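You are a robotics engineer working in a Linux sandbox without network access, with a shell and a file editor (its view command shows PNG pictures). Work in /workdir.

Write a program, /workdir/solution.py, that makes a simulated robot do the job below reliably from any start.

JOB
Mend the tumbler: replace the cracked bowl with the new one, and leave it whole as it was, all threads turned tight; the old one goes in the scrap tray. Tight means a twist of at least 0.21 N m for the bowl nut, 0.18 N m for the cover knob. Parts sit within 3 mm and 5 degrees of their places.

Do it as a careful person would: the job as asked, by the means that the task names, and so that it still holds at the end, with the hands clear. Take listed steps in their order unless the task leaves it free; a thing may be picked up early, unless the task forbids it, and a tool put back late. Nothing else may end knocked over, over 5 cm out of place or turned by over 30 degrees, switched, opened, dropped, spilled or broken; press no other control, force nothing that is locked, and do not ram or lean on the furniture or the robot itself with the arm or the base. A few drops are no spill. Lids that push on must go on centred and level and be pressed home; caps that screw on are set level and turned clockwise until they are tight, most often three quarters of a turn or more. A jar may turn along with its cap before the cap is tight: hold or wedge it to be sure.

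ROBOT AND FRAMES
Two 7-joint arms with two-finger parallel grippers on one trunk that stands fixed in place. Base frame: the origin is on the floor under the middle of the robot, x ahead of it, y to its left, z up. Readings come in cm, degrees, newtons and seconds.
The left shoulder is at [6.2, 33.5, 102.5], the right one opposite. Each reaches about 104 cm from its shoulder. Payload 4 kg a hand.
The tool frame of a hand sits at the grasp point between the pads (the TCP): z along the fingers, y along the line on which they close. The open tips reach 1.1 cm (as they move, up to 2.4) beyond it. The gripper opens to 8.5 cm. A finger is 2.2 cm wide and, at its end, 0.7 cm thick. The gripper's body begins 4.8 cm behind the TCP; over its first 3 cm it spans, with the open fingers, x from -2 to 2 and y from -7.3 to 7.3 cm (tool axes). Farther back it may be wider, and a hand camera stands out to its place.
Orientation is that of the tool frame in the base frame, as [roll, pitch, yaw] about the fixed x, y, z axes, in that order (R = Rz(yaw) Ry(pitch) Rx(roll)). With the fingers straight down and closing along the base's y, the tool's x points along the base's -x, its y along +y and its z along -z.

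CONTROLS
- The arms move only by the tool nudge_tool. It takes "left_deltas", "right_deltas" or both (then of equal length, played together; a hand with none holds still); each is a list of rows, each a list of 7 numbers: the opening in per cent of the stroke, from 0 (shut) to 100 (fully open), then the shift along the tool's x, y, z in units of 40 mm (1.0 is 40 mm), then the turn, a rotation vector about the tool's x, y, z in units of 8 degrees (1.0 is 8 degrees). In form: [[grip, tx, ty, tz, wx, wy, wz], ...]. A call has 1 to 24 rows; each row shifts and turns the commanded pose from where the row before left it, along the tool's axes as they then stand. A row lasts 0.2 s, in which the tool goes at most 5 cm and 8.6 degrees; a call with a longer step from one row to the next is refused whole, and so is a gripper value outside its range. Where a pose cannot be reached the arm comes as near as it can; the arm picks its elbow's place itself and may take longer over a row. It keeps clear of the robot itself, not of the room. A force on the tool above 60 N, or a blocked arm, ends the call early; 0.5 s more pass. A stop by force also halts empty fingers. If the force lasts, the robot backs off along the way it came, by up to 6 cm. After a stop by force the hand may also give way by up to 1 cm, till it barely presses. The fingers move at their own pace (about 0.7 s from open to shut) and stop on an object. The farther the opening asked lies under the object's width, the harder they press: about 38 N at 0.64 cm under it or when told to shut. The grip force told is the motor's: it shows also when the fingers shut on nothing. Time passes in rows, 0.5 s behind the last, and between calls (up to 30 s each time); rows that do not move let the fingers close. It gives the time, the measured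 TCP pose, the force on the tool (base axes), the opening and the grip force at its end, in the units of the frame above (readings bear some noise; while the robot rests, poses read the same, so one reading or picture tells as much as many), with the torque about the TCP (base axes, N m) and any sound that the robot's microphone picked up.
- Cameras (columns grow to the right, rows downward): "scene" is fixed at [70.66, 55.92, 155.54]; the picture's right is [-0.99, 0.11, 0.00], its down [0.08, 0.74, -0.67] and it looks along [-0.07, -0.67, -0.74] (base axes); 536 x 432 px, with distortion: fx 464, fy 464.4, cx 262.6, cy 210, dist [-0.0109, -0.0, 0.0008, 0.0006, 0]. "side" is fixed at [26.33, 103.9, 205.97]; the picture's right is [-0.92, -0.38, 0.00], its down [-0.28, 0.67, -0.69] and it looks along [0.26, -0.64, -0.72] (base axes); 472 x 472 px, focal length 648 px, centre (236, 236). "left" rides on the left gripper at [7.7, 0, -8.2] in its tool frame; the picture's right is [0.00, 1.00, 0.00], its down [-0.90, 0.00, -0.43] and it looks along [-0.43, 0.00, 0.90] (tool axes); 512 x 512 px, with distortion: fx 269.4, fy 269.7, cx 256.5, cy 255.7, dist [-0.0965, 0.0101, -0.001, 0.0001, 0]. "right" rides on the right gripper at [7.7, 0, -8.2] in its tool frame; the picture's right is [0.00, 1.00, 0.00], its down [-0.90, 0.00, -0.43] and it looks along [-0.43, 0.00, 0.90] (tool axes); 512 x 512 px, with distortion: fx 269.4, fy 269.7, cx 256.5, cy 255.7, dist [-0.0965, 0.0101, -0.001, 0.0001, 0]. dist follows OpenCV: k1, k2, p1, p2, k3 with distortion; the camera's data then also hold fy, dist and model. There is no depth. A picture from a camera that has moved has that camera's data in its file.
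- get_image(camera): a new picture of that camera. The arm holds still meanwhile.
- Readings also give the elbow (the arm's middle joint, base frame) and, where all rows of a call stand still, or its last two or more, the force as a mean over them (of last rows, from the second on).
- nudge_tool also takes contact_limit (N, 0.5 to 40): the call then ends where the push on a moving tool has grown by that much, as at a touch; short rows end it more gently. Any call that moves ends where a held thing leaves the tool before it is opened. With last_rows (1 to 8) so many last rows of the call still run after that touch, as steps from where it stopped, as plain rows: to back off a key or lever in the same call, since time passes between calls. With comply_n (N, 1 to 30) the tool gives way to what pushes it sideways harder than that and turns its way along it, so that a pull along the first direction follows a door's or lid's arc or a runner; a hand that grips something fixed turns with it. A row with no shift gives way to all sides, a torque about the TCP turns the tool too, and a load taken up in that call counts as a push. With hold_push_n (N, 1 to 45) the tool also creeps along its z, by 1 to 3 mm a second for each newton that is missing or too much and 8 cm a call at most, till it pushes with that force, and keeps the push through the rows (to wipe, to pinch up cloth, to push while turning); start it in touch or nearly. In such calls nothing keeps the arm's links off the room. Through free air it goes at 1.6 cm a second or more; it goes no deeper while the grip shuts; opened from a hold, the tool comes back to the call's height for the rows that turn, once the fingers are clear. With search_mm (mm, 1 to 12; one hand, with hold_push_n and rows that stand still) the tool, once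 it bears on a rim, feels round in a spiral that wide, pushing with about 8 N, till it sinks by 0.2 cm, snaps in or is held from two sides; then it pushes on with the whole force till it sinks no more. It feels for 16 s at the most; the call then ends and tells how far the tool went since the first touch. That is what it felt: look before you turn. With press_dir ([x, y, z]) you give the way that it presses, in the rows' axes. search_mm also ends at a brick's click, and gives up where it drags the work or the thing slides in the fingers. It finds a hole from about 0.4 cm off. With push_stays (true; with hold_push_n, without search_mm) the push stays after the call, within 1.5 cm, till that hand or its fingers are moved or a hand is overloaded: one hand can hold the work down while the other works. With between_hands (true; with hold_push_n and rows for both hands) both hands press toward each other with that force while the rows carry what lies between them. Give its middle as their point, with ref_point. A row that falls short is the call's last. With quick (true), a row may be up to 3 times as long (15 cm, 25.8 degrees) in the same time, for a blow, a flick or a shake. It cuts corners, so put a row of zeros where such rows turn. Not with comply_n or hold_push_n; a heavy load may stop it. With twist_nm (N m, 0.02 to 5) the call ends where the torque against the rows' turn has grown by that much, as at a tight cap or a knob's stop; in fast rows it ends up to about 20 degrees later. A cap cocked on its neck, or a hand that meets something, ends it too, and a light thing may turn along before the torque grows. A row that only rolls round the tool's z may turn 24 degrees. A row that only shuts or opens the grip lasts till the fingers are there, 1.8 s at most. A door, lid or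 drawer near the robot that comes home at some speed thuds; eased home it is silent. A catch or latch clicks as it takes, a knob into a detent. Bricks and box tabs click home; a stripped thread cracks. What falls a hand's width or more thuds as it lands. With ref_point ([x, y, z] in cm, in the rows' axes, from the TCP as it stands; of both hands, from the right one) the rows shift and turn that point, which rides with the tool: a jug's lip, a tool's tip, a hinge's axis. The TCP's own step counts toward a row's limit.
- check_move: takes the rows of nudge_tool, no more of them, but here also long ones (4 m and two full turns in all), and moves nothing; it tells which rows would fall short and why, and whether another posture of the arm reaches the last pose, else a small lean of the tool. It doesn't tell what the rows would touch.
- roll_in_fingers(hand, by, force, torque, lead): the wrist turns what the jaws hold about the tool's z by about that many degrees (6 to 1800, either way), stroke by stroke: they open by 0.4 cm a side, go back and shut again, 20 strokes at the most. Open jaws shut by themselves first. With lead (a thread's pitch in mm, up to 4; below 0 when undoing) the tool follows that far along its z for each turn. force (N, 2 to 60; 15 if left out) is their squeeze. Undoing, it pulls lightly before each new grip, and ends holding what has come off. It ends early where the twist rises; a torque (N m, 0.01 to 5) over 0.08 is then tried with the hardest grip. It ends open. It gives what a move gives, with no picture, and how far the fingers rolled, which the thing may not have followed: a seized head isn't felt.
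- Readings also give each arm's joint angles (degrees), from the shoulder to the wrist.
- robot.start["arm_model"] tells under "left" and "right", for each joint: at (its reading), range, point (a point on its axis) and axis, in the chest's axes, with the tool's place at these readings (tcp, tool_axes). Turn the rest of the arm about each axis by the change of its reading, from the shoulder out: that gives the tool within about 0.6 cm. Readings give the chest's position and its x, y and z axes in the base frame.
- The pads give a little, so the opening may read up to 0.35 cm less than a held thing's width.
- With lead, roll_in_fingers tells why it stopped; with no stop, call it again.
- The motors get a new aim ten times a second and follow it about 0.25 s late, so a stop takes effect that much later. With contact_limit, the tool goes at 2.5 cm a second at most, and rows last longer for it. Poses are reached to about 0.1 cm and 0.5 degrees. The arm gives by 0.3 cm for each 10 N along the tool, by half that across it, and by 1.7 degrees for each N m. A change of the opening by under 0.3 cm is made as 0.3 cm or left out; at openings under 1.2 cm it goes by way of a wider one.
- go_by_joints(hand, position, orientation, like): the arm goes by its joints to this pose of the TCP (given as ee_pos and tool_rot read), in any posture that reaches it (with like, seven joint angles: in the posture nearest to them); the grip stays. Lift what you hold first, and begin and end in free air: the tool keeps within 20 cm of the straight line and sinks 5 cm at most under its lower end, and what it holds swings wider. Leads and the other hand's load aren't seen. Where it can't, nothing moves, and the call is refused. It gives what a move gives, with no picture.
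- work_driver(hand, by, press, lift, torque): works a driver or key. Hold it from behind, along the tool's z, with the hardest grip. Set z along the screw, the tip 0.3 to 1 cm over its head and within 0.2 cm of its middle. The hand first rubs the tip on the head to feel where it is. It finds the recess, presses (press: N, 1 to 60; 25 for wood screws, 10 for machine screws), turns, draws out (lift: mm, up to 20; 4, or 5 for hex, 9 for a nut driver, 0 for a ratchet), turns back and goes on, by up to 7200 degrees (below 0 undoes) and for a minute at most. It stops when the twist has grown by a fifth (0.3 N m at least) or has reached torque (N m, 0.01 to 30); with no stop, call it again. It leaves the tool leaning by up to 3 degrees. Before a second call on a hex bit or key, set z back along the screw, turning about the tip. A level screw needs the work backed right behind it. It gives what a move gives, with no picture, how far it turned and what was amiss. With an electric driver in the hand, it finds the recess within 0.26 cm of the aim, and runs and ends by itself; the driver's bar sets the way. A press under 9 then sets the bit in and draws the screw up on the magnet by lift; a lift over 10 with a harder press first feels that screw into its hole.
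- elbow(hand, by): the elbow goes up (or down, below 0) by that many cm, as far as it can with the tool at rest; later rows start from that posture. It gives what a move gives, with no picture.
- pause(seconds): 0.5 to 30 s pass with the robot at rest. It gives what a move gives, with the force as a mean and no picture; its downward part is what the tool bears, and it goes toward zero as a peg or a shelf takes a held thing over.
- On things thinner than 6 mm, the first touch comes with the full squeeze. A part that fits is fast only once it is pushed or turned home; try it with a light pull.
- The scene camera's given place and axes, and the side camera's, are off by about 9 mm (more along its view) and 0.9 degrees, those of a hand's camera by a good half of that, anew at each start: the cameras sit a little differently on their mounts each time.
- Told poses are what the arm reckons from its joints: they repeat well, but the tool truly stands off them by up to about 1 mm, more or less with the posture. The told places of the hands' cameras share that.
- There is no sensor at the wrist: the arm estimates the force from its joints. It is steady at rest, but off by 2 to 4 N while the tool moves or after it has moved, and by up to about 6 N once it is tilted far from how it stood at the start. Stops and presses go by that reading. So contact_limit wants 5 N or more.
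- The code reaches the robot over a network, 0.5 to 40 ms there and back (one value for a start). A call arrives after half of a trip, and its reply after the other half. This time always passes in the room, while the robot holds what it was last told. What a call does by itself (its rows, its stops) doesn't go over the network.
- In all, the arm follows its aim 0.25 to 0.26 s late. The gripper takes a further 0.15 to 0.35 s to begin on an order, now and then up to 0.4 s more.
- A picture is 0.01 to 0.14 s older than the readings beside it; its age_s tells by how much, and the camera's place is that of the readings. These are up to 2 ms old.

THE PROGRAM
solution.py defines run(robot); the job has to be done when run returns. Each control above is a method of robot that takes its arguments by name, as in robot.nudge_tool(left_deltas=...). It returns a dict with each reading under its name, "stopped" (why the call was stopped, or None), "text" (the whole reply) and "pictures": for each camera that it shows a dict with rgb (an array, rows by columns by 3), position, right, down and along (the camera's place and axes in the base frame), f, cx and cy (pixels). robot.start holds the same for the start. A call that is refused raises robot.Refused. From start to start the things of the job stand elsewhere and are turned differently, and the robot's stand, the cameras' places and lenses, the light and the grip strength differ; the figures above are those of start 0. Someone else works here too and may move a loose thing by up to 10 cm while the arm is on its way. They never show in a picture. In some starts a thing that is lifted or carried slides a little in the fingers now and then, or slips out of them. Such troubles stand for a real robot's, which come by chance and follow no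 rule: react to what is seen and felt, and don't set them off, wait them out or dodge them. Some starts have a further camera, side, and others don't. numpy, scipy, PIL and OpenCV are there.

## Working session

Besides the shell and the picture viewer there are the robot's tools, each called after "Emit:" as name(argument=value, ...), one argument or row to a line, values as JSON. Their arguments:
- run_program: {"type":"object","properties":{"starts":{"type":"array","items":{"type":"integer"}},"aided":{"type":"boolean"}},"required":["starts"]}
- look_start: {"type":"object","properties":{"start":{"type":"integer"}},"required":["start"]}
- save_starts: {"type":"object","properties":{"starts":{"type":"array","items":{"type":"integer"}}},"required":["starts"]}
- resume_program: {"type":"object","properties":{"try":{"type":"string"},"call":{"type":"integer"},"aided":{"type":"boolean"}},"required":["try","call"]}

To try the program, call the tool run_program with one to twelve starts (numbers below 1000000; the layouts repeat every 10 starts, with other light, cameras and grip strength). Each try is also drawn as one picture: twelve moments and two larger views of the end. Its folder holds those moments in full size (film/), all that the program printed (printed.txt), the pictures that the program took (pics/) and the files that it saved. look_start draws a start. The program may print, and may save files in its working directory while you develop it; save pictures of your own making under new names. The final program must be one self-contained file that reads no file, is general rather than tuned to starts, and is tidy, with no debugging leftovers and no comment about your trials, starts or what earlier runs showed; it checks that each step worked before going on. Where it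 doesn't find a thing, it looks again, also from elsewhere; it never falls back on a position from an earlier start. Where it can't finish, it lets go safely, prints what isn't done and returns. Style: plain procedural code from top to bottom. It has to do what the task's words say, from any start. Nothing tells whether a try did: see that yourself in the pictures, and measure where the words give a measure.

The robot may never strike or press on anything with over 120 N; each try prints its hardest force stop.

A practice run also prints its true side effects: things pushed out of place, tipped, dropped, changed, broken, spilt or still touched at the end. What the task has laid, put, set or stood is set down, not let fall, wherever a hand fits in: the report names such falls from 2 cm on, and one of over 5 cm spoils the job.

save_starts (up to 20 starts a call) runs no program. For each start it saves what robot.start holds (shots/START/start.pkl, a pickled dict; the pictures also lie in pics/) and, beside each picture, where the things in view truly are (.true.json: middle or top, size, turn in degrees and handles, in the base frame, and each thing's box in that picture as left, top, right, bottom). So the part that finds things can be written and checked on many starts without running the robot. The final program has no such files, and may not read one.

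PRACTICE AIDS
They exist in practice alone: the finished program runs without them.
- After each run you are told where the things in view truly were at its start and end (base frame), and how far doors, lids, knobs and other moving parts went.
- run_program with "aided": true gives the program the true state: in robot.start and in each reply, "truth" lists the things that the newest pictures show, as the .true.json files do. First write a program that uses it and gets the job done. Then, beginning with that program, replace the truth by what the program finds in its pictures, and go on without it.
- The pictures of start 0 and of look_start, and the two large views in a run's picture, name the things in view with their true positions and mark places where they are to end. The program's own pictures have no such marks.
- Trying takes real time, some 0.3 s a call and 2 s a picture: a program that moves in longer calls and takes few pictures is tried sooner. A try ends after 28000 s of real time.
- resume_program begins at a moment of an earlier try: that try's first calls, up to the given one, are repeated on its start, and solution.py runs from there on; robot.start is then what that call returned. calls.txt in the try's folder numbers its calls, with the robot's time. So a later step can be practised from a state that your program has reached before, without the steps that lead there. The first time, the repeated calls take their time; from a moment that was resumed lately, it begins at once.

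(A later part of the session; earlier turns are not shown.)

View /workdir/runs/009_start20/film.png

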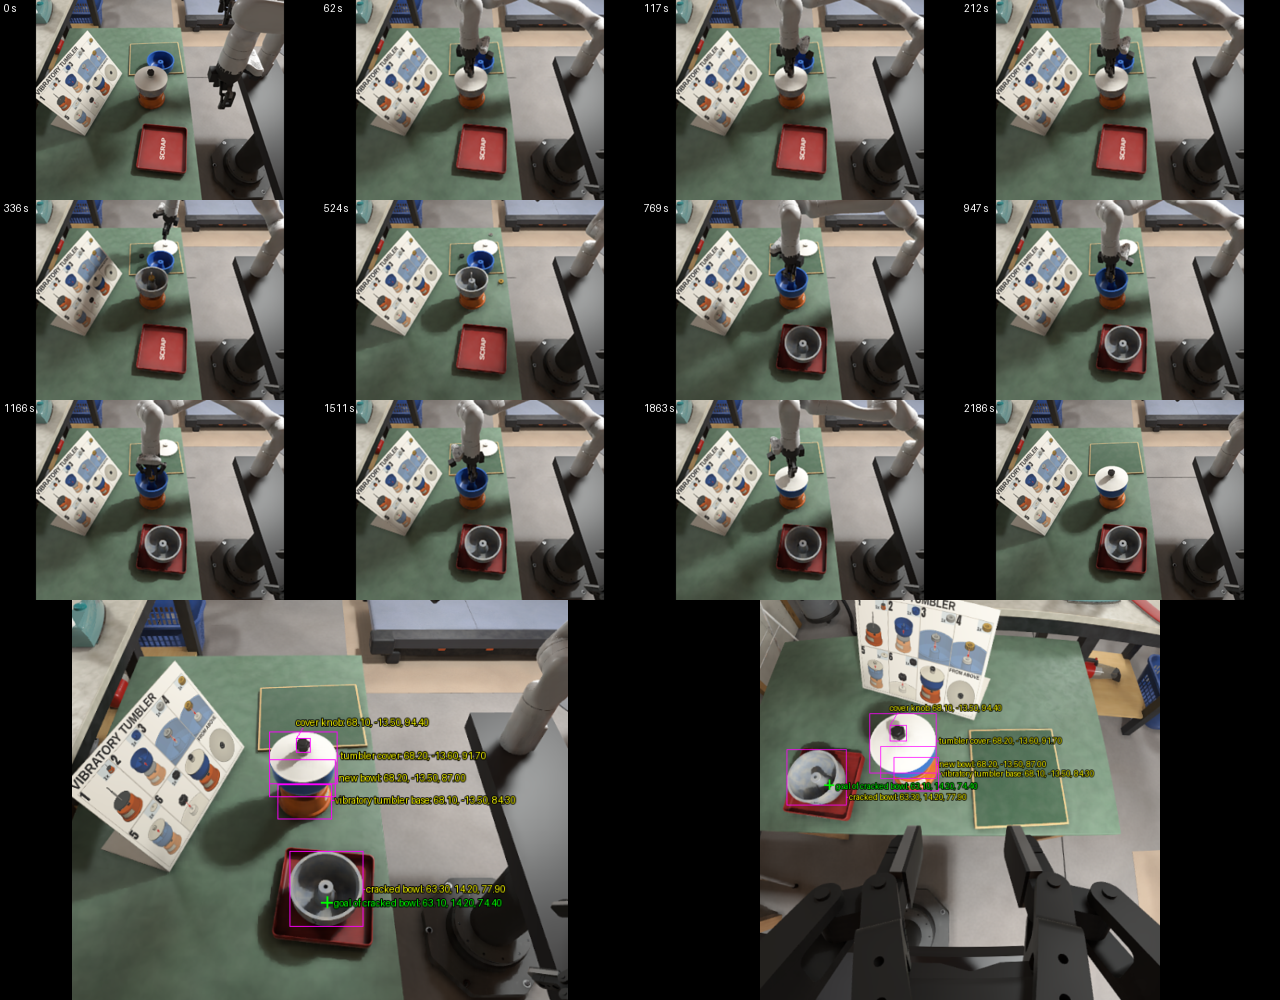

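```bash
cd /workdir; awk '/^STEP take_off knob/{f=1} /^STEP take_off cover/{f=0} f' runs/009_start20/log.txt | cut -c1-330 | sed -n '1,12p;44,75p'
```

```text
STEP take_off knob call 16 t 35.0 cpu 4 axis [ 68.469 -13.66   74.101] table 74.10053864043046 mount [ 7.108 -0.315 -7.737 -0.354 -0.337  1.535]
   . 17 n x13 g55 [-18.36, 9.28, -31.54, -6.15, 39.65, 17.2]  t39 p[41.89, -26.95, 123.99] r[-179.9, -40.1, -0.1] F[3.6, -3.3, 1.5] T0.28 w4.71  
  pic 8 (call 18) persist/take_off/survey
  TRAY [63.4   14.2   74.501] err [0.3 0.  0.1]
   . 19 n x12 g55 [10.03, -8.34, 30.79, 6.12, -39.79, -17.0]  t44 p[61.82, -16.1, 98.19] r[180.0, 0.4, 17.6] F[1.9, -1.8, -0.4] T-0.12 w4.71  
  pic 9 (call 20) take_off/on_rod/look_down
    match cover pic 9 near [ 68.47 -13.66  90.  ] -> [ 68.461 -13.647  90.009   0.     -0.      0.   ] sup 0.79 err [ 0.06 -0.05  0.11]
    match knob pic 9 near [ 68.47 -13.66  93.6 ] -> [ 68.468 -13.648  93.684  -0.     -0.      0.533] sup 1.00 err [ 0.07 -0.05  0.18]
   . 21 n x3 g55 [7.07, -0.31, -0.14, -0.0, 0.4, -0.07]  t46 p[68.42, -13.66, 98.42] r[179.9, -0.2, 18.0] F[-0.4, -1.9, -1.5] T-0.02 w4.71  
  pic 10 (call 22) persist/take_off/on_rod
    match knob pic 10 near [ 68.47 -13.65  93.68] -> [ 68.502 -13.621  93.684  -0.     -0.      0.534] sup 0.94 err [ 0.1  -0.02  0.18]
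  TRI knob [ 68.469 -13.645  93.644  -0.     -0.      0.534] sup 1.00 0.96 err [ 0.07 -0.04  0.14] axis [ 68.469 -13.66 ] base [ 68.4 -13.6  74.    0. ]
   . 54 n x1 g45 [-0.1, -0.02, -0.09, 0.0, 0.0, 0.0]  t125 p[68.52, -13.68, 96.36] r[-180.0, 0.2, -132.7] F[1.7, -0.9, -1.4] T0.05 w3.84  
   . 55 n x1 g20 [0.0, 0.0, 0.0, 0.0, 0.0, 0.0]  t126 p[68.46, -13.66, 96.47] r[179.9, 0.2, -132.6] F[0.4, -0.4, -1.8] T0.0 w3.01  
   . 56 n x13 g20 [0.0, 0.0, -0.06, 0.0, 0.0, -300.28]  t131 p[68.48, -13.66, 96.53] r[-179.8, 0.2, 167.7] F[-0.2, 0.0, 1.3] T-0.03 w2.94  
   . 57 n x1 g45 [0.0, 0.0, 0.0, 0.0, 0.0, 0.0]  t132 p[68.49, -13.66, 96.4] r[-179.8, 0.2, 167.7] F[0.1, -1.1, 0.3] T0.09 w3.84  
   . 58 n x13 g45 [0.0, 0.0, 0.0, 0.0, 0.0, 300.03]  t138 p[68.53, -13.74, 96.36] r[-179.9, 0.1, -132.5] F[0.8, -1.5, -1.2] T0.03 w3.84  
   . 59 n x1 g45 [-0.02, 0.1, -0.17, 0.0, 0.0, 0.0]  t138 p[68.43, -13.6, 96.6] r[-179.9, 0.2, -132.4] F[0.0, -2.0, -1.9] T-0.08 w3.84  
   . 60 n x1 g20 [0.0, 0.0, 0.0, 0.0, 0.0, 0.0]  t140 p[68.46, -13.62, 96.61] r[-179.9, 0.2, -132.4] F[1.1, -2.2, -2.0] T-0.04 w3.01  
   . 61 n x13 g20 [0.0, 0.0, -0.06, 0.0, 0.0, -300.11]  t145 p[68.51, -13.66, 96.68] r[-179.9, 0.3, 167.8] F[-0.4, -4.4, 1.7] T0.0 w3.01  
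   . 62 n x6 g20 [-0.0, -0.0, -0.6, 0.0, 0.0, 0.0] {'contact_limit': 7} t147 p[68.52, -13.66, 96.68] r[-179.9, 0.1, 168.1] F[0.1, -4.2, -6.3] T0.03 w3.01  
   . 63 n x3 g20 [-0.0, -0.0, -1.27, 0.0, 0.0, 0.0] {'contact_limit': 12} t148 p[68.54, -13.64, 96.69] r[-179.7, -0.6, 167.9] F[3.2, -3.8, -16.5] T-0.03 w3.01  
   . 64 n x7 g20 [0.0, 0.0, 0.0, 0.0, 0.0, 150.23]  t151 p[68.33, -13.61, 96.69] r[-179.9, 1.3, 17.6] F[-3.1, -1.9, -14.3] T-0.02 w3.01  
   . 65 n x3 g20 [-0.03, -0.0, -1.26, 0.0, 0.0, 0.0] {'contact_limit': 12} t152 p[68.31, -13.6, 96.69] r[179.9, 2.1, 17.6] F[-1.8, -0.5, -16.1] T-0.04 w3.01  
   . 66 n x1 g20 [-0.05, 0.0, -1.26, 0.2, 0.8, -0.0]  t153 p[68.3, -13.59, 96.69] r[179.9, 2.4, 17.5] F[-2.1, -1.8, -6.7] T-0.05 w3.01 STOP stopped in row 1 (right hand): the arm was blocked; the commanded pose is now the measured one 
## [66] Setback: the hand met something on its way.
   . 67 n x3 g20 [-0.05, 0.0, -1.26, 0.0, 0.0, 0.0] {'contact_limit': 12} t154 p[68.32, -13.59, 96.69] r[179.9, 3.0, 17.5] F[2.8, -0.5, -15.5] T-0.07 w3.01  
   . 68 n x1 g20 [-0.07, 0.0, -1.26, -0.0, 0.6, 0.0]  t155 p[68.28, -13.59, 96.71] r[179.8, 3.4, 17.5] F[4.3, -0.2, -15.2] T0.01 w3.01  
   . 69 n x1 g20 [-0.04, 0.02, -1.24, 0.1, 1.0, 0.0]  t156 p[68.32, -13.57, 96.69] r[179.8, 3.2, 17.6] F[2.4, -1.4, -5.8] T0.04 w3.01 STOP stopped in row 1 (right hand): the arm was blocked; the commanded pose is now the measured one 
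## [69] Setback: the hand met something on its way.
   . 70 n x3 g20 [-0.07, 0.0, -1.25, 0.0, 0.0, 0.0] {'contact_limit': 12} t157 p[68.28, -13.57, 96.71] r[179.8, 3.9, 17.5] F[4.1, -1.1, -15.7] T-0.04 w3.01  
   . 71 n x1 g20 [-0.08, 0.0, -1.23, -0.01, 0.7, -0.1]  t158 p[68.19, -13.56, 96.74] r[179.7, 4.5, 17.5] F[3.9, -0.5, -14.5] T-0.06 w3.01  
   . 72 n x1 g20 [-0.01, 0.04, -1.21, 0.09, 1.3, -0.09]  t159 p[68.3, -13.55, 96.71] r[179.8, 4.1, 17.6] F[4.7, 0.8, -7.6] T-0.2 w3.01 STOP stopped in row 1 (right hand): the arm was blocked; the commanded pose is now the measured one 
## [72] Setback: the hand met something on its way.
   . 73 n x3 g20 [-0.09, 0.0, -1.23, 0.0, 0.0, 0.0] {'contact_limit': 12} t160 p[68.26, -13.54, 96.73] r[179.7, 4.8, 17.5] F[4.5, 1.0, -15.2] T-0.09 w3.01  
   . 74 n x1 g20 [-0.1, 0.01, -1.21, 0.09, 0.7, -0.1]  t161 p[68.2, -13.56, 96.76] r[179.7, 5.2, 17.5] F[5.2, 1.1, -14.5] T-0.02 w3.01  
   . 75 n x1 g20 [-0.04, 0.01, -1.19, 0.09, 1.1, -0.09]  t162 p[68.33, -13.51, 96.72] r[179.7, 4.8, 17.5] F[5.3, 1.1, -7.1] T-0.2 w3.01 STOP stopped in row 1 (right hand): the arm was blocked; the commanded pose is now the measured one 
## [75] Setback: the hand met something on its way.
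   . 76 n x3 g20 [-0.1, 0.01, -1.22, 0.0, 0.0, 0.0] {'contact_limit': 12} t163 p[68.26, -13.51, 96.74] r[179.6, 5.6, 17.5] F[4.6, 1.1, -13.9] T0.0 w3.01  
   . 77 n x1 g20 [-0.77, 0.01, -1.13, 0.1, 0.8, 0.0]  t164 p[67.55, -13.69, 96.92] r[179.5, 5.6, 17.5] F[6.2, 2.3, -13.8] T-0.11 w3.01  
   . 78 n x1 g20 [-0.02, 0.05, -1.02, 0.2, 0.8, 0.01]  t166 p[67.73, -13.62, 96.87] r[179.6, 5.5, 17.7] F[5.4, 2.5, -6.7] T-0.01 w3.01 STOP stopped in row 1 (right hand): the arm was blocked; the commanded pose is now the measured one 
## [78] Setback: the hand met something on its way.
   . 79 n x24 g20 [0.57, -0.04, 5.95, 0.0, 0.0, 0.0] {'contact_limit': 6} t167 p[67.97, -13.48, 96.8] r[179.6, 4.7, 17.8] F[4.7, 1.1, -5.6] T-0.1 w3.01 STOP stopped in row 4 (right hand): the force on the tool changed by as much as was asked; the commanded pose now lies on the row's line, as far along as t 
   . 80 n x24 g20 [0.49, -0.04, 5.94, 0.0, 0.0, 0.0] {'contact_limit': 6} t168 p[68.21, -13.49, 96.71] r[179.8, 3.9, 17.9] F[2.8, 0.3, -4.8] T-0.06 w3.01 STOP stopped in row 5 (right hand): the force on the tool changed by as much as was asked; the commanded pose now lies on the row's line, as far along as t 
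```

```bash
cd /workdir; awk '/^STEP put_on nut/{f=1} /^STEP put_on cover/{f=0} f' runs/009_start21/log.txt | grep -v pause | cut -c1-260 | sed -n '1,85p'
```

```text
STEP put_on nut call 261 t 547.7 cpu 20 axis [ 70.153 -12.082  73.91 ] table 73.91034284352371 mount [ 7.79   0.202 -7.224 -0.352 -0.341  1.525]
   . 262 n x6 g55 [-14.37, -8.91, 0.04, 0.25, 0.17, -9.49]  t550 p[53.46, -9.32, 98.13] r[-179.9, -0.3, 28.0] F[2.6, -2.3, 1.3] T0.09 w4.62  
   . 263 n x5 g55 [-6.44, -5.14, 12.2, -0.09, -0.3, -4.79]  t551 p[45.32, -8.06, 85.82] r[179.7, 0.3, 32.8] F[1.5, -1.4, 2.6] T0.06 w4.62  
  pic 39 (call 264) pick_up/locate/look_down
    match nut pic 39 near [52.   -4.   73.94] -> [51.994 -3.994 73.708 -0.    -0.     0.   ] sup 0.88 err [-0.11  0.11 -0.29]
   . 265 n x3 g55 [7.81, 0.2, -0.12, 0.3, 0.3, 0.01]  t553 p[52.02, -4.07, 85.88] r[-179.7, 0.0, 32.8] F[1.3, -2.1, 2.6] T0.2 w4.62  
   . 266 n x11 g55 [0.0, 0.03, 5.42, 0.0, 0.0, 0.0] {'contact_limit': 6} t556 p[51.98, -4.03, 80.57] r[-179.7, -0.1, 32.8] F[2.2, -1.8, 2.7] T0.13 w4.62  
  pic 40 (call 267) slide_onto_rod/pick_up/locate
    match nut pic 40 near [51.99 -3.99 73.71] -> [51.955 -4.084 73.709  0.     0.     0.   ] sup 0.85 err [-0.15  0.02 -0.29]
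  TRI nut [52.016 -4.012 73.855  0.     0.     0.   ] sup 0.90 0.90 err [-0.08  0.09 -0.14] axis [ 70.153 -12.082] base [ 70.2 -12.2  74.    0. ]
   . 268 n x9 g55 [-0.01, 0.02, 3.81, 0.0, 0.0, 0.0] {'contact_limit': 7} t558 p[51.91, -3.99, 76.82] r[-179.7, -0.2, 32.8] F[0.2, -1.4, 2.3] T0.09 w4.62  
   . 269 n x1 g55 [0.08, 0.08, 0.36, -0.3, -0.2, 0.03]  t559 p[52.08, -4.05, 76.41] r[-179.7, -0.2, 32.8] F[-0.3, -1.8, 2.3] T-0.06 w4.62  
   . 270 n x1 g55 [-0.03, -0.07, -0.05, -0.3, -0.2, 0.03]  t560 p[52.03, -3.95, 76.52] r[179.8, 0.4, 32.8] F[1.3, -2.3, 0.5] T0.01 w4.62  
   . 271 n x1 g55 [-0.05, 0.04, 0.06, 0.2, 0.4, 0.03]  t560 p[52.01, -3.95, 76.39] r[179.8, -0.1, 32.8] F[1.4, -1.5, 1.3] T0.1 w4.62  
   . 272 n x1 g55 [-0.03, 0.06, -0.07, 0.2, -0.1, 0.03]  t561 p[52.05, -4.09, 76.53] r[179.8, -0.1, 32.8] F[1.3, -0.3, 0.0] T-0.06 w4.62  
   . 273 n x1 g20 [0.0, 0.0, 0.0, 0.0, 0.0, 0.0]  t562 p[52.0, -4.03, 76.52] r[-179.7, -0.2, 32.8] F[1.6, -0.6, 1.6] T0.1 w2.96  
  pic 41 (call 274) slide_onto_rod/held_pose/held_pose
    match nut pic 41 near [52.01 -4.01 73.91] -> [52.047 -3.999 73.911  0.     0.     0.   ] sup 0.79 err [-0.05  0.1  -0.09]
  HELD nut (array([ 0.034,  0.013, -0.   ]), array([ 0.004, -0.005, -1.   ])) true (array([ 0.024,  0.126, -0.09 ]), np.float64(0.0))
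   . 275 n x19 g20 [0.03, -0.05, -9.1, 0.0, 0.0, 0.0] {'contact_limit': 12} t567 p[52.0, -4.11, 85.65] r[-179.7, -0.2, 32.7] F[2.1, -1.3, -0.4] T0.03 w2.96  
   . 276 n x5 g20 [1.64, 2.28, -12.18, -0.05, -0.02, 1.94]  t568 p[54.61, -5.22, 97.82] r[-179.8, 0.3, 30.8] F[2.4, -1.9, -0.1] T-0.03 w2.96  
   . 277 n x6 g20 [11.0, 12.89, -0.06, -0.17, 0.32, 12.28]  t570 p[70.16, -12.08, 97.94] r[-179.9, -0.1, 18.3] F[1.5, -4.1, 1.1] T0.12 w2.96  
   . 278 n x1 g20 [-0.02, 0.0, 0.12, -0.1, -0.1, -0.22]  t571 p[70.15, -12.05, 97.79] r[180.0, -0.2, 18.4] F[1.1, -3.2, 2.6] T0.16 w2.96  
   . 279 n x1 g20 [-0.02, 0.03, -0.03, 0.0, -0.2, -0.12]  t572 p[70.05, -12.14, 97.8] r[180.0, -0.2, 18.9] F[1.6, -2.9, 1.9] T0.06 w2.96  
   . 280 n x1 g20 [0.1, -0.02, -0.02, -0.0, -0.2, 0.38]  t572 p[70.2, -12.07, 97.81] r[179.9, 0.3, 18.4] F[1.4, -1.5, 2.3] T0.05 w2.96  
  pic 42 (call 281) slide_onto_rod/held_pose/held_pose
    match nut pic 42 near [ 70.2  -12.07  95.2 ] -> [ 70.242 -12.074  95.2     0.      0.      0.   ] sup 0.79 err [ 0.04  0.13 -0.1 ] ttilt 1.0
  HELD nut (array([ 0.039,  0.012, -0.   ]), array([-0.005,  0.002, -1.   ])) true (array([-0.041,  0.119, -0.099]), np.float64(1.0))
   . 282 n x23 g20 [0.03, -0.01, 5.51, 0.0, 0.0, 0.0] {'contact_limit': 6} t578 p[70.14, -12.09, 92.98] r[180.0, 0.2, 18.4] F[1.2, -2.5, 3.0] T0.1 w2.96 STOP stopped in row 23 (right hand): the force on the tool changed by as much as was asked; the commanded p
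  LOWER nut onto 90.39 above -0.02
   . 283 n x13 g20 [0.0, 0.0, 0.06, 0.0, 0.0, 149.89] {'twist_nm': 0.15} t581 p[70.17, -12.07, 92.94] r[180.0, -0.4, -131.4] F[3.5, -2.6, 2.0] T-0.01 w2.96  
   . 284 n x1 g45 [0.0, 0.0, 0.0, 0.0, 0.0, 0.0]  t582 p[70.16, -12.07, 92.94] r[180.0, -0.4, -131.4] F[2.0, -1.9, 1.9] T0.03 w3.88  
   . 285 n x13 g45 [0.0, 0.0, 0.0, 0.0, 0.0, -299.92]  t588 p[70.16, -12.13, 92.96] r[180.0, 0.0, 168.4] F[1.5, -1.5, 2.0] T0.11 w3.88  
   . 286 n x1 g45 [0.02, 0.05, 0.08, 0.0, 0.0, 0.0]  t588 p[70.16, -11.96, 92.86] r[180.0, 0.0, 168.4] F[1.5, -0.8, 1.6] T-0.01 w3.88  
   . 287 n x1 g20 [0.0, 0.0, 0.0, 0.0, 0.0, 0.0]  t590 p[70.15, -12.09, 92.88] r[-179.9, 0.0, 168.3] F[0.7, -3.2, 2.0] T-0.06 w2.96  
   . 288 n x13 g20 [0.0, 0.0, 0.06, 0.0, 0.0, 299.79] {'twist_nm': 0.15} t591 p[70.15, -12.09, 92.88] r[-179.8, -0.1, 136.2] F[2.5, -2.7, 0.5] T0.02 w2.96 STOP stopped in row 2 (right hand): the torque grew by the amount asked; the commanded pose is now the me
   . 289 n x1 g45 [0.0, 0.0, 0.0, 0.0, 0.0, 0.0]  t592 p[70.15, -12.08, 92.88] r[-179.8, -0.1, 136.2] F[1.6, -1.5, 1.0] T0.0 w3.88  
   . 290 n x5 g45 [0.0, 0.0, 0.0, 0.0, 0.0, 97.68]  t594 p[70.19, -12.16, 92.91] r[-179.8, 0.1, 38.2] F[1.8, -2.9, 1.8] T0.13 w3.88  
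   . 291 n x1 g45 [0.02, -0.08, 0.45, 0.0, 0.0, 0.0]  t595 p[70.14, -11.98, 92.43] r[-179.9, 0.2, 38.5] F[1.9, -1.6, 2.0] T0.01 w3.88  
   . 292 n x1 g20 [0.0, 0.0, 0.0, 0.0, 0.0, 0.0]  t596 p[70.18, -12.06, 92.48] r[-179.9, 0.2, 38.5] F[1.5, -1.9, 1.9] T-0.04 w2.96  
   . 293 n x1 g45 [0.0, 0.0, 0.0, 0.0, 0.0, 0.0]  t597 p[70.16, -12.02, 92.46] r[-179.9, 0.2, 38.5] F[1.7, -2.5, 0.8] T0.03 w3.81  
  TWIST 0.021 (12) yaw 38.5
   . 306 n x1 g20 [0.0, 0.0, 0.0, 0.0, 0.0, 0.0]  t611 p[70.19, -12.06, 92.48] r[-180.0, 0.2, 38.4] F[3.0, -2.6, 1.2] T0.07 w2.96  
   . 307 n x2 g20 [0.0, 0.0, 0.0, 0.0, 0.0, 4.0]  t612 p[70.19, -12.06, 92.48] r[179.9, 0.2, 34.7] F[3.4, -3.3, 0.8] T0.1 w2.96  
  TWIST 0.117 (3) yaw 34.7
   . 311 n x2 g20 [0.0, 0.0, 0.0, 0.0, 0.0, 4.0]  t616 p[70.19, -12.06, 92.48] r[179.8, 0.2, 30.4] F[3.2, -3.7, 1.5] T0.09 w2.96  
  TWIST 0.087 (3) yaw 30.4
   . 315 n x2 g20 [0.0, 0.0, 0.0, 0.0, 0.0, 4.0]  t620 p[70.19, -12.07, 92.48] r[180.0, 0.2, 26.7] F[1.7, -4.4, 1.4] T0.13 w2.96  
  TWIST 0.153 (3) yaw 26.7
   . 319 n x2 g20 [0.0, 0.0, 0.0, 0.0, 0.0, 4.0]  t624 p[70.19, -12.06, 92.47] r[179.8, 0.1, 22.8] F[3.4, -4.1, 2.5] T0.18 w2.96  
  TWIST 0.180 (3) yaw 22.7
   . 323 n x2 g20 [0.0, 0.0, 0.0, 0.0, 0.0, 4.0]  t628 p[70.19, -12.07, 92.47] r[179.9, 0.1, 18.8] F[3.0, -3.2, 1.0] T0.08 w2.96  
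  TWIST 0.080 (3) yaw 18.8
   . 327 n x2 g20 [0.0, 0.0, 0.0, 0.0, 0.0, 4.0]  t632 p[70.19, -12.07, 92.47] r[179.9, 0.0, 14.6] F[4.1, -3.8, 2.3] T0.1 w2.96  
  TWIST 0.100 (3) yaw 14.6
   . 331 n x2 g20 [0.0, 0.0, 0.0, 0.0, 0.0, 4.0]  t636 p[70.19, -12.08, 92.47] r[-180.0, -0.1, 10.7] F[4.0, -4.2, 1.8] T0.1 w2.96  
  TWIST 0.110 (3) yaw 10.7
   . 335 n x2 g20 [0.0, 0.0, 0.0, 0.0, 0.0, 4.0]  t640 p[70.19, -12.08, 92.47] r[180.0, 0.2, 6.6] F[3.3, -3.1, 1.5] T0.04 w2.96  
  TWIST 0.040 (3) yaw 6.5
   . 339 n x6 g20 [-0.0, -0.0, -0.6, 0.0, 0.0, 0.0] {'contact_limit': 7} t645 p[70.19, -12.08, 92.48] r[-179.9, 0.2, 6.6] F[1.8, -2.2, 1.6] T-0.01 w2.96 STOP stopped in row 6 (right hand): the force on the tool changed by as much as was asked; the commanded po
   . 340 n x1 g45 [0.0, 0.0, 0.0, 0.0, 0.0, 0.0]  t646 p[70.16, -11.98, 92.46] r[-179.9, 0.1, 6.6] F[1.5, -1.8, 1.9] T0.0 w3.81  
   . 341 n x7 g45 [0.0, 0.0, 0.0, 0.0, 0.0, -162.0]  t649 p[70.12, -12.06, 92.47] r[179.8, -0.1, 168.8] F[1.9, -1.4, 0.8] T-0.02 w3.81  
   . 342 n x1 g45 [-0.04, -0.02, -0.35, 0.0, 0.0, 0.0]  t650 p[70.14, -12.02, 92.85] r[179.8, 0.0, 168.6] F[2.2, -1.9, 0.2] T-0.11 w3.81  
   . 343 n x1 g20 [0.0, 0.0, 0.0, 0.0, 0.0, 0.0]  t651 p[70.09, -12.1, 92.83] r[-179.8, -0.3, 168.5] F[-0.8, -1.1, 3.7] T0.07 w2.96  
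   . 344 n x13 g20 [0.0, 0.0, 0.06, 0.0, 0.0, 299.98] {'twist_nm': 0.15} t656 p[70.12, -12.11, 92.73] r[179.9, -0.2, -131.8] F[-0.7, -4.0, 0.4] T0.09 w2.96  
   . 345 n x1 g45 [0.0, 0.0, 0.0, 0.0, 0.0, 0.0]  t658 p[70.19, -12.07, 92.86] r[179.9, -0.1, -131.3] F[1.2, -0.2, 0.9] T0.07 w3.84  
   . 346 n x13 g45 [0.0, 0.0, 0.0, 0.0, 0.0, -299.82]  t663 p[70.14, -12.03, 92.72] r[-179.7, -0.2, 168.5] F[1.2, -0.7, 2.4] T0.08 w3.84  
   . 347 n x1 g20 [0.0, 0.0, 0.0, 0.0, 0.0, 0.0]  t664 p[70.13, -12.08, 92.89] r[-179.7, -0.2, 168.4] F[0.7, -1.6, 2.1] T0.05 w2.99  
   . 348 n x13 g20 [0.0, 0.0, 0.06, 0.0, 0.0, 299.88] {'twist_nm': 0.15} t671 p[70.13, -12.12, 92.78] r[180.0, -0.1, -132.1] F[-1.7, -4.6, 2.4] T0.06 w2.99  
   . 349 n x1 g45 [0.0, 0.0, 0.0, 0.0, 0.0, 0.0]  t672 p[70.17, -12.07, 92.84] r[179.9, -0.1, -131.6] F[1.0, -1.1, 2.2] T0.04 w3.88  
   . 350 n x13 g45 [0.0, 0.0, 0.0, 0.0, 0.0, -300.12]  t678 p[70.14, -12.08, 92.8] r[179.9, -0.3, 168.8] F[1.1, -0.4, 1.4] T0.12 w3.88  
   . 351 n x1 g45 [-0.02, -0.0, 0.11, 0.0, 0.0, 0.0]  t678 p[70.25, -12.04, 92.66] r[-180.0, -0.3, 168.5] F[0.9, -1.0, 2.9] T0.11 w3.88  
   . 352 n x1 g20 [0.0, 0.0, 0.0, 0.0, 0.0, 0.0]  t679 p[70.22, -12.11, 92.78] r[-179.9, -0.3, 168.5] F[0.2, -2.4, 3.0] T0.08 w2.96  
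   . 353 n x13 g20 [0.0, 0.0, 0.06, 0.0, 0.0, 300.02] {'twist_nm': 0.15} t685 p[70.17, -12.06, 92.72] r[179.9, 0.1, -131.7] F[0.3, -2.0, 0.7] T0.14 w2.96  
   . 354 n x1 g45 [0.0, 0.0, 0.0, 0.0, 0.0, 0.0]  t686 p[70.17, -12.05, 92.73] r[179.9, 0.1, -131.7] F[0.9, -1.7, 0.5] T0.15 w3.84  
   . 355 n x13 g45 [0.0, 0.0, 0.0, 0.0, 0.0, -300.24]  t691 p[70.14, -12.05, 92.74] r[-179.9, -0.1, 169.1] F[1.6, -1.2, 1.7] T0.12 w3.84  
   . 356 n x1 g45 [-0.02, -0.03, 0.11, 0.0, 0.0, 0.0]  t692 p[70.17, -12.12, 92.57] r[-179.8, -0.1, 168.8] F[1.5, -1.7, 2.3] T0.13 w3.84  
   . 357 n x1 g20 [0.0, 0.0, 0.0, 0.0, 0.0, 0.0]  t693 p[70.17, -12.12, 92.57] r[-179.8, -0.1, 168.8] F[1.5, -1.8, 2.4] T0.14 w2.96  
   . 358 n x24 g20 [0.0, 0.0, 0.06, 0.0, 0.0, 277.22] {'twist_nm': 0.15} t699 p[70.16, -12.07, 92.51] r[179.9, 0.0, -108.4] F[1.4, -0.3, 0.1] T-0.03 w2.96  
   . 359 n x2 g20 [0.0, 0.0, 0.0, 0.0, 0.0, 23.1] {'twist_nm': 0.15} t700 p[70.16, -12.07, 92.51] r[180.0, 0.0, -131.6] F[0.9, -3.3, -1.5] T0.05 w2.96  
   . 360 n x1 g45 [0.0, 0.0, 0.0, 0.0, 0.0, 0.0]  t702 p[70.18, -12.08, 92.58] r[179.9, -0.1, -131.6] F[-0.3, -2.1, 2.0] T0.02 w3.84  
   . 361 n x13 g45 [0.0, 0.0, 0.0, 0.0, 0.0, -300.11]  t708 p[70.19, -12.06, 92.54] r[-179.9, -0.4, 168.7] F[0.4, -1.6, 1.3] T0.06 w3.84  
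   . 362 n x1 g20 [0.0, 0.0, 0.0, 0.0, 0.0, 0.0]  t709 p[70.2, -12.11, 92.58] r[-179.9, -0.4, 168.8] F[0.1, -1.8, 1.7] T0.11 w2.99  
   . 363 n x24 g20 [0.0, 0.0, 0.06, 0.0, 0.0, 277.22] {'twist_nm': 0.15} t715 p[70.17, -12.07, 92.52] r[-180.0, -0.1, -108.4] F[1.9, -0.1, -0.4] T0.07 w2.99  
   . 364 n x2 g20 [0.0, 0.0, 0.0, 0.0, 0.0, 23.1] {'twist_nm': 0.15} t716 p[70.18, -12.07, 92.52] r[-180.0, -0.2, -131.7] F[1.1, -0.5, -1.9] T0.05 w2.99  
```

```bash
cd /workdir; cat dev/p1_head.py; cat dev/p2_vision.py
```

```text
"""Mend the tumbler with the right hand: strip it, swap the bowl, and build it up again.

Lengths are in cm and angles in degrees. The place of a part is the middle of its underside.
"""
from types import SimpleNamespace

import cv2
import numpy as np
from scipy.optimize import least_squares
from scipy.spatial.transform import Rotation

UP = np.array([0.0, 0.0, 1.0])

# The arm: its wrist must stay within ARM_SPAN of the shoulder.
SHOULDER = np.array([6.2, -33.5, 102.5])
ARM_SPAN = 72.5
HAND_LENGTH = 31.0
FINGERTIP = 2.3
OPEN, AJAR, SHUT = 55, 45, 20
# Balls that enclose the open hand and its camera: x, y, z in the tool frame, and radius.
HAND_BALLS = np.array([[0, 2.9, 1.2, 1.1], [0, -2.9, 1.2, 1.1], [0, 4.6, -3.5, 2.2], [0, -4.6, -3.5, 2.2],
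                       [7.7, 0, -8.2, 3.0], [0, 0, -9, 4.5], [0, 0, -18, 5.5]])

# Where the right hand stands to see the whole bench, and where the left one waits and watches the tray.
SURVEY_POINT, SURVEY_ANGLES = np.array([42.0, -27.0, 124.0]), [180, -40, 0]
SURVEY_JOINTS = [15, -10, 0, 90, 0, 60, 0]
WATCH_POINT, WATCH_ANGLES = np.array([38.0, 36.0, 114.0]), [180, 32, 145]

# The bench and the tumbler. Heights other than the table's own count from the table.
TABLE_HEIGHT = 74.0
BOARD_TOP = 0.9
TRAY_SIDE, TRAY_FLOOR, TRAY_TOP = 21.0, 0.4, 2.6
ROD_TOP = 20.6
THREAD_LENGTH = 0.48
THREAD_PITCH = 0.075
STROKE = 300.0

# rings: circles to look for (radius, height on the camera's side, height on the far side);
# seat: height of its place on the tumbler; grip: height of the pads on it; tilt: lean of the
# hand that takes it; twist: what it is tightened to, in N m, with a margin for the arm's reading.
BOWL = dict(rings=[(7.8, 7.0, 7.0), (7.1, 7.0, 7.0), (1.55, 5.65, 5.65), (0.45, 5.65, 5.65)],
            height=7.0, seat=9.5, grip=4.5, tilt=25)
PARTS = {
    'base': dict(rings=[(5.6, 9.5, 9.5)], height=ROD_TOP, seat=0.0, colour='grey'),
    'old bowl': dict(BOWL, colour='grey'),
    'new bowl': dict(BOWL, colour='blue'),
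    'washer': dict(rings=[(1.48, 0.9, 0.9), (0.52, 0.9, 0.9)], height=0.9, seat=15.1, grip=1.15, tilt=0,
                   colour='grey'),
    'nut': dict(rings=[(1.47, 1.38, 1.38), (0.45, 1.38, 1.38)], height=1.4, seat=16.0, grip=1.15, tilt=0,
                colour='brass', twist=0.31),
    'cover': dict(rings=[(7.8, 0.85, 0.85), (0.33, 3.6, 3.6)], height=3.6, seat=15.9, grip=3.7, tilt=8,
                  colour='grey'),
    'knob': dict(rings=[(1.47, 0.0, 1.55)], lobes=0.115, height=1.75, seat=19.5, grip=1.15, tilt=0,
                 colour='grey', twist=0.28),
}

# A pose is a place, the lean of the part's axis towards x and y, and the turn of its lobes.
# These say how far a fit may take each of the six from its guess.
AT_KNOWN_HEIGHT = np.array([5, 5, 0.002, 0.0002, 0.0002, 1])
AT_ANY_HEIGHT = np.array([5, 5, 2, 0.0002, 0.0002, 1])
AT_ANY_LEAN = np.array([5, 5, 2, 0.3, 0.3, 1])

# The part of the bench that is mapped.
CELL = 0.2
BENCH = np.stack(np.meshgrid(np.arange(38, 104, CELL), np.arange(-92, 46, CELL), indexing='ij'), -1)

job = SimpleNamespace()


class Setback(Exception):
    """A step went wrong and has to be begun again."""


def radius(name):
    return PARTS[name]['rings'][0][0]


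def at_height(point, z):
    return np.array([point[0], point[1], z])


def apart(a, b):
    """Level distance between points."""
    return np.linalg.norm(a[..., :2] - b[..., :2], axis=-1)


# ---------------------------------------------------------------- pictures

def view_of(picture):
    return dict(rgb=cv2.GaussianBlur(picture['rgb'].astype(np.float32), (0, 0), 0.7),
                at=np.array(picture['position'], float),
                axes=np.column_stack([picture['right'], picture['down'], picture['along']]),
                focal=np.array([picture['f'], picture.get('fy', picture['f'])]),
                centre=np.array([picture['cx'], picture['cy']]),
                dist=picture.get('dist', np.zeros(5)))


def mounted(view, mount):
    """The view of the right hand's camera, if that sits on the hand as mount says."""
    tcp, tool, _ = view['hand']
    return dict(view, at=tcp + tool @ mount[:3], axes=tool @ Rotation.from_rotvec(mount[3:]).as_matrix())


def look(camera='right'):
    view = view_of(job.robot.get_image(camera=camera)['pictures'][camera])
    if camera == 'right':
        view = mounted(dict(view, hand=(*tool_pose(), job.reading['right_width'])), job.mount)
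    return view


def project(view, points):
    local = (points - view['at']) @ view['axes']
    depth = np.maximum(local[..., 2], 1e-3)
    x, y = local[..., 0] / depth, local[..., 1] / depth
    k1, k2, p1, p2, k3 = view['dist']
    r2 = np.minimum(x * x + y * y, 4.0)
    gain = 1 + r2 * (k1 + r2 * (k2 + r2 * k3))
    bent = np.stack([x * gain + 2 * p1 * x * y + p2 * (r2 + 2 * x * x),
                     y * gain + p1 * (r2 + 2 * y * y) + 2 * p2 * x * y], -1)
    return bent * view['focal'] + view['centre']


def sample(view, pixels):
    """Colours at a table of pixel positions."""
    return cv2.remap(view['rgb'], pixels.astype(np.float32), None, cv2.INTER_LINEAR,
                     borderMode=cv2.BORDER_REPLICATE)


def in_sight(view, points):
    """Which points lie inside the picture and are not hidden by the camera's own gripper."""
    pixels = project(view, points)
    seen = np.all((pixels > 3) & (pixels < np.array(view['rgb'].shape[1::-1]) - 4), -1)
    if 'hand' in view:
        tcp, tool, width = view['hand']
        eye = (view['at'] - tcp) @ tool
        rays = (points - view['at']) @ tool
        for x, end in ((2.0, -2.0), (1.1, 2.4), (0.0, 2.4), (-1.1, 2.4), (-2.0, -2.0)):
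            share = (x - eye[0]) / np.minimum(rays[..., 0], -1e-6)
            out = np.abs(eye[1] + share * rays[..., 1]) - width / 2
            z = eye[2] + share * rays[..., 2]
            finger = (z < end) & (out > -0.1) & (out < 1.2 + 0.9 * (2.4 - z))
            seen &= (share > 1) | ~(finger | (z < -3.2))
    return seen


def colour_map(view, z):
    """Masks by colour of the bench as it would look from above if all of it stood at height z."""
    points = np.dstack([BENCH, np.full(BENCH.shape[:2], z)])
    seen = in_sight(view, points)
    smooth = cv2.GaussianBlur(sample(view, project(view, points)), (0, 0), 0.7)
    red, green, blue = np.moveaxis(np.log(smooth + 12), -1, 0)
    warmth, greenness = red - blue, green - (red + blue) / 2
    muted = np.abs(warmth - 0.03) < 0.3
    masks = dict(green=muted & (greenness > 0.07), grey=muted & (greenness <= 0.07), blue=warmth < -0.45,
                 red=(red - green > 0.55) & (green - blue < 0.35), brass=(warmth > 0.33) & (red - green < 0.4))
    return dict({colour: mask & seen for colour, mask in masks.items()}, warmth=warmth, greenness=greenness)


def share_within(mask, kernel):
    return cv2.filter2D(mask.astype(np.float32), -1, (kernel / kernel.sum()).astype(np.float32),
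                        borderType=cv2.BORDER_CONSTANT)


def patches(view, name, z):
    """Places at height z where the picture has a round patch of the part's size and colour, best first."""
    size = radius(name)
    mask = colour_map(view, z + PARTS[name]['rings'][0][2])[PARTS[name]['colour']]
    steps = CELL * np.arange(-int(1.3 * size / CELL) - 4, int(1.3 * size / CELL) + 5)
    distance = np.hypot(*np.meshgrid(steps, steps))
    score = share_within(mask, distance < size) - share_within(mask, (distance > size) & (distance < steps[-1]))
    found = []
    while len(found) < 6 and score.max() > 0.3:
        best = BENCH[np.unravel_index(np.argmax(score), score.shape)]
        found.append(at_height(best, z))
        score[apart(BENCH, best) < 1.5 * size] = 0
    return found


def distance_inside(mask):
    return CELL * cv2.distanceTransform(mask.astype(np.uint8), cv2.DIST_L2, 5)


def find_board(colours):
    """For each point of the bench, how far it lies inside the parts board: the greenest large field."""
    plain = colours['green'] & (colours['warmth'] < np.median(colours['warmth'][colours['green']]) + 0.12)
    count, labels = cv2.connectedComponents((distance_inside(plain) > 1.5).astype(np.uint8))
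    fields = [labels == label for label in range(1, count) if 150 < CELL ** 2 * np.sum(labels == label) < 900]
    board = np.zeros(plain.shape, np.uint8)
    if fields:
        field = max(fields, key=lambda mask: colours['greenness'][mask].mean())
        middle, sides, turn = cv2.minAreaRect(cv2.findNonZero(field.astype(np.uint8)))
        corners = cv2.boxPoints((middle, tuple(side + 2 * 2.5 / CELL for side in sides), turn))
        cv2.fillConvexPoly(board, np.round(corners).astype(np.int32), 1)
    return distance_inside(board) - distance_inside(1 - board)


def find_tray(view):
    """The middle of the red tray's floor, or None. What hides a part of the tray counts neither way."""
    masks = colour_map(view, job.table + TRAY_TOP - 0.5)
    steps = CELL * np.arange(-75, 76)
    x, y = np.meshgrid(steps, steps, indexing='ij')
    best, place = 0.3, None
    for turn in np.radians(np.arange(0, 90, 6)):
        out = np.maximum(np.abs(x * np.cos(turn) + y * np.sin(turn)), np.abs(y * np.cos(turn) - x * np.sin(turn)))
        score = share_within(1.0 * masks['red'] - masks['green'], out < TRAY_SIDE / 2)
        if score.max() > best:
            best = score.max()
            place = at_height(BENCH[np.unravel_index(np.argmax(score), score.shape)], job.table + TRAY_FLOOR)
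    return place


# ---------------------------------------------------------------- fitting a part's circles to a picture

def upright(place):
    return np.r_[place, 0.0, 0.0, 0.0]


def ring_points(view, name, pose):
    """Points round each circle of the part as this view shows it."""
    frame = Rotation.from_rotvec([-pose[4], pose[3], 0]).as_matrix()
    eye = (view['at'] - pose[:3]) @ frame
    rings = []
    for size, near, far in PARTS[name]['rings']:
        angle = np.linspace(0, 2 * np.pi, int(45 * np.sqrt(size)), endpoint=False)
        spokes = np.column_stack([np.cos(angle), np.sin(angle)])
        length = size + PARTS[name].get('lobes', 0) * np.cos(6 * angle - pose[5])
        height = far + (near - far) * np.clip((spokes @ eye[:2] - size) * 2 + 0.5, 0, 1)
        rings.append(pose[:3] + np.column_stack([spokes * length[:, None], height]) @ frame.T)
    return rings


def outline(view, name, pose):
    """The points of the part's circles, their outward directions in the picture, and which are in sight."""
    rings = ring_points(view, name, pose)
    along = np.vstack([project(view, np.roll(ring, -1, 0)) - project(view, np.roll(ring, 1, 0)) for ring in rings])
    normals = np.column_stack([-along[:, 1], along[:, 0]]) / (np.linalg.norm(along, axis=1)[:, None] + 1e-9)
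    points = np.vstack(rings)
    return points, normals, in_sight(view, points)


def contrast(view, pixels, step):
    return np.linalg.norm(sample(view, pixels + step) - sample(view, pixels - step), axis=-1)


def edge_likeness(view, pixels, normals):
    """Near 1 where the picture has an edge that lies across the normal."""
    across, along = contrast(view, pixels, normals), contrast(view, pixels, normals[:, ::-1] * [1, -1])
    return (across - along) / (across + along + 5)


def support(view, name, pose):
    """How much of the part's outline the picture bears out, from 0 to 1."""
    points, normals, seen = outline(view, name, pose)
    likeness = edge_likeness(view, project(view, points)[None], normals)[0]
    return np.sum(seen & (likeness > 0.3)) / max(seen.sum(), 0.4 * len(seen))


def scan(view, name, pose, span):
    """The pose, shifted by up to span each way, whose outline best meets the edges in the picture."""
    step = 1.2 * np.linalg.norm(view['at'] - pose[:3]) / view['focal'][0]
    steps = np.linspace(-span, span, 2 * min(int(span / step), 25) + 3)
    shifts = np.stack(np.meshgrid(steps, steps, [0.0]), -1).reshape(-1, 3)
    best, found = -np.inf, pose
    for phase in np.arange(6) * np.pi / 3 if 'lobes' in PARTS[name] else [0.0]:
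        points, normals, seen = outline(view, name, np.r_[pose[:5], phase])
        score = edge_likeness(view, project(view, points + shifts[:, None]), normals) @ seen
        if score.max() > best:
            best, found = score.max(), np.r_[pose[:3] + shifts[np.argmax(score)], pose[3:5], phase]
    return found


def nearest_edges(view, name, pose, reach):
    """The strongest edge within reach pixels of each outline point: its pixel, normal and weight."""
    points, normals, seen = outline(view, name, pose)
    steps = np.arange(-reach - 0.5, reach + 0.6, 0.5)
    pixels = project(view, points)
    slope = contrast(view, pixels[:, None] + steps[:, None] * normals[:, None], 0.7 * normals[:, None])
    peak = np.argmax(slope[:, 1:-1], 1) + 1
    before, top, after = (slope[np.arange(len(peak)), peak + k] for k in (-1, 0, 1))
    offset = steps[peak] + 0.25 * np.clip((before - after) / np.minimum(before - 2 * top + after, -1e-6), -1, 1)
    edges = pixels + offset[:, None] * normals
    crisp = (top >= np.maximum(before, after)) & (edge_likeness(view, edges[None], normals)[0] > 0.25)
    return edges, normals, (seen & crisp) * top / (top + 8)


def misfit(view, name, pose, edges, bloom=0.0):
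    pixels, normals, weights = edges
    points = np.vstack(ring_points(view, name, pose))
    return weights * (np.sum((project(view, points) - pixels) * normals, 1) + bloom)


def fit(views, name, guesses, leeway):
    """The one pose that best suits the edges in all the views, given a guess for each view."""
    first = pose = guesses[0]
    for reach in (3, 1.5):
        edges = [nearest_edges(view, name, guess, reach) for view, guess in zip(views, guesses)]
        pose = least_squares(
            lambda p: np.concatenate([misfit(v, name, p, e) for v, e in zip(views, edges)]
                                     + [0.3 * (p - first) / leeway]),
            pose, loss='soft_l1', f_scale=reach / 5, x_scale=np.minimum(leeway, 1), max_nfev=25).x
        guesses = [pose] * len(views)
    return pose


def match(view, name, place, span, leeway=AT_KNOWN_HEIGHT):
    """The pose of the part if the view shows it within span of this place, else None."""
    pose = fit([view], name, [scan(view, name, upright(place), span)], leeway)
    return pose if support(view, name, pose) > 0.55 else None


def sight(view, name, expected, levels):
    """The pose of the part: where it is expected, or else anywhere in the view at one of these heights."""
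    pose = match(view, name, expected, 0.7, AT_ANY_HEIGHT)
    if pose is not None:
        return pose
    others = [place for other, place in job.places.items() if other != name]
    poses = [match(view, name, place, 0.5 + 0.2 * radius(name), AT_ANY_HEIGHT)
             for level in levels for place in patches(view, name, level)
             if all(apart(place, other) > 2 for other in others)]
    return max((pose for pose in poses if pose is not None), key=lambda p: support(view, name, p), default=None)


def triangulate(above, aslant, name, seen):
    """The pose of a part that was seen from above, with its height from a second view; None if they differ."""
    second = match(aslant, name, seen[:3], 1.0)
    if second is None:
        return None
    pose = fit([above, aslant], name, [seen, second], AT_ANY_LEAN if radius(name) > 2 else AT_ANY_HEIGHT)
    return pose if min(support(view, name, pose) for view in (above, aslant)) > 0.5 else None


def calibrate(views, place):
    """Where the camera truly sits on the hand, and where the cover is, from views of it all round."""
    told = np.r_[job.mount, place, 0.3]
    leeway = np.array([0.5, 0.5, 0.8, 0.009, 0.009, 0.009, 5, 5, 0.02, 0.3])
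    values = told
    for reach in (30, 12, 4, 2):
        edges = [nearest_edges(mounted(view, values[:6]), 'cover', upright(values[6:9]), reach) for view in views]
        values = least_squares(
            lambda p: np.concatenate([misfit(mounted(v, p[:6]), 'cover', upright(p[6:9]), e, bloom=p[9])
                                      for v, e in zip(views, edges)] + [0.3 * (p - told) / leeway]),
            values, loss='cauchy', f_scale=max(0.5, reach / 8), x_scale=np.minimum(leeway, 1), max_nfev=40).x
    return values[:6], values[6:9]
```

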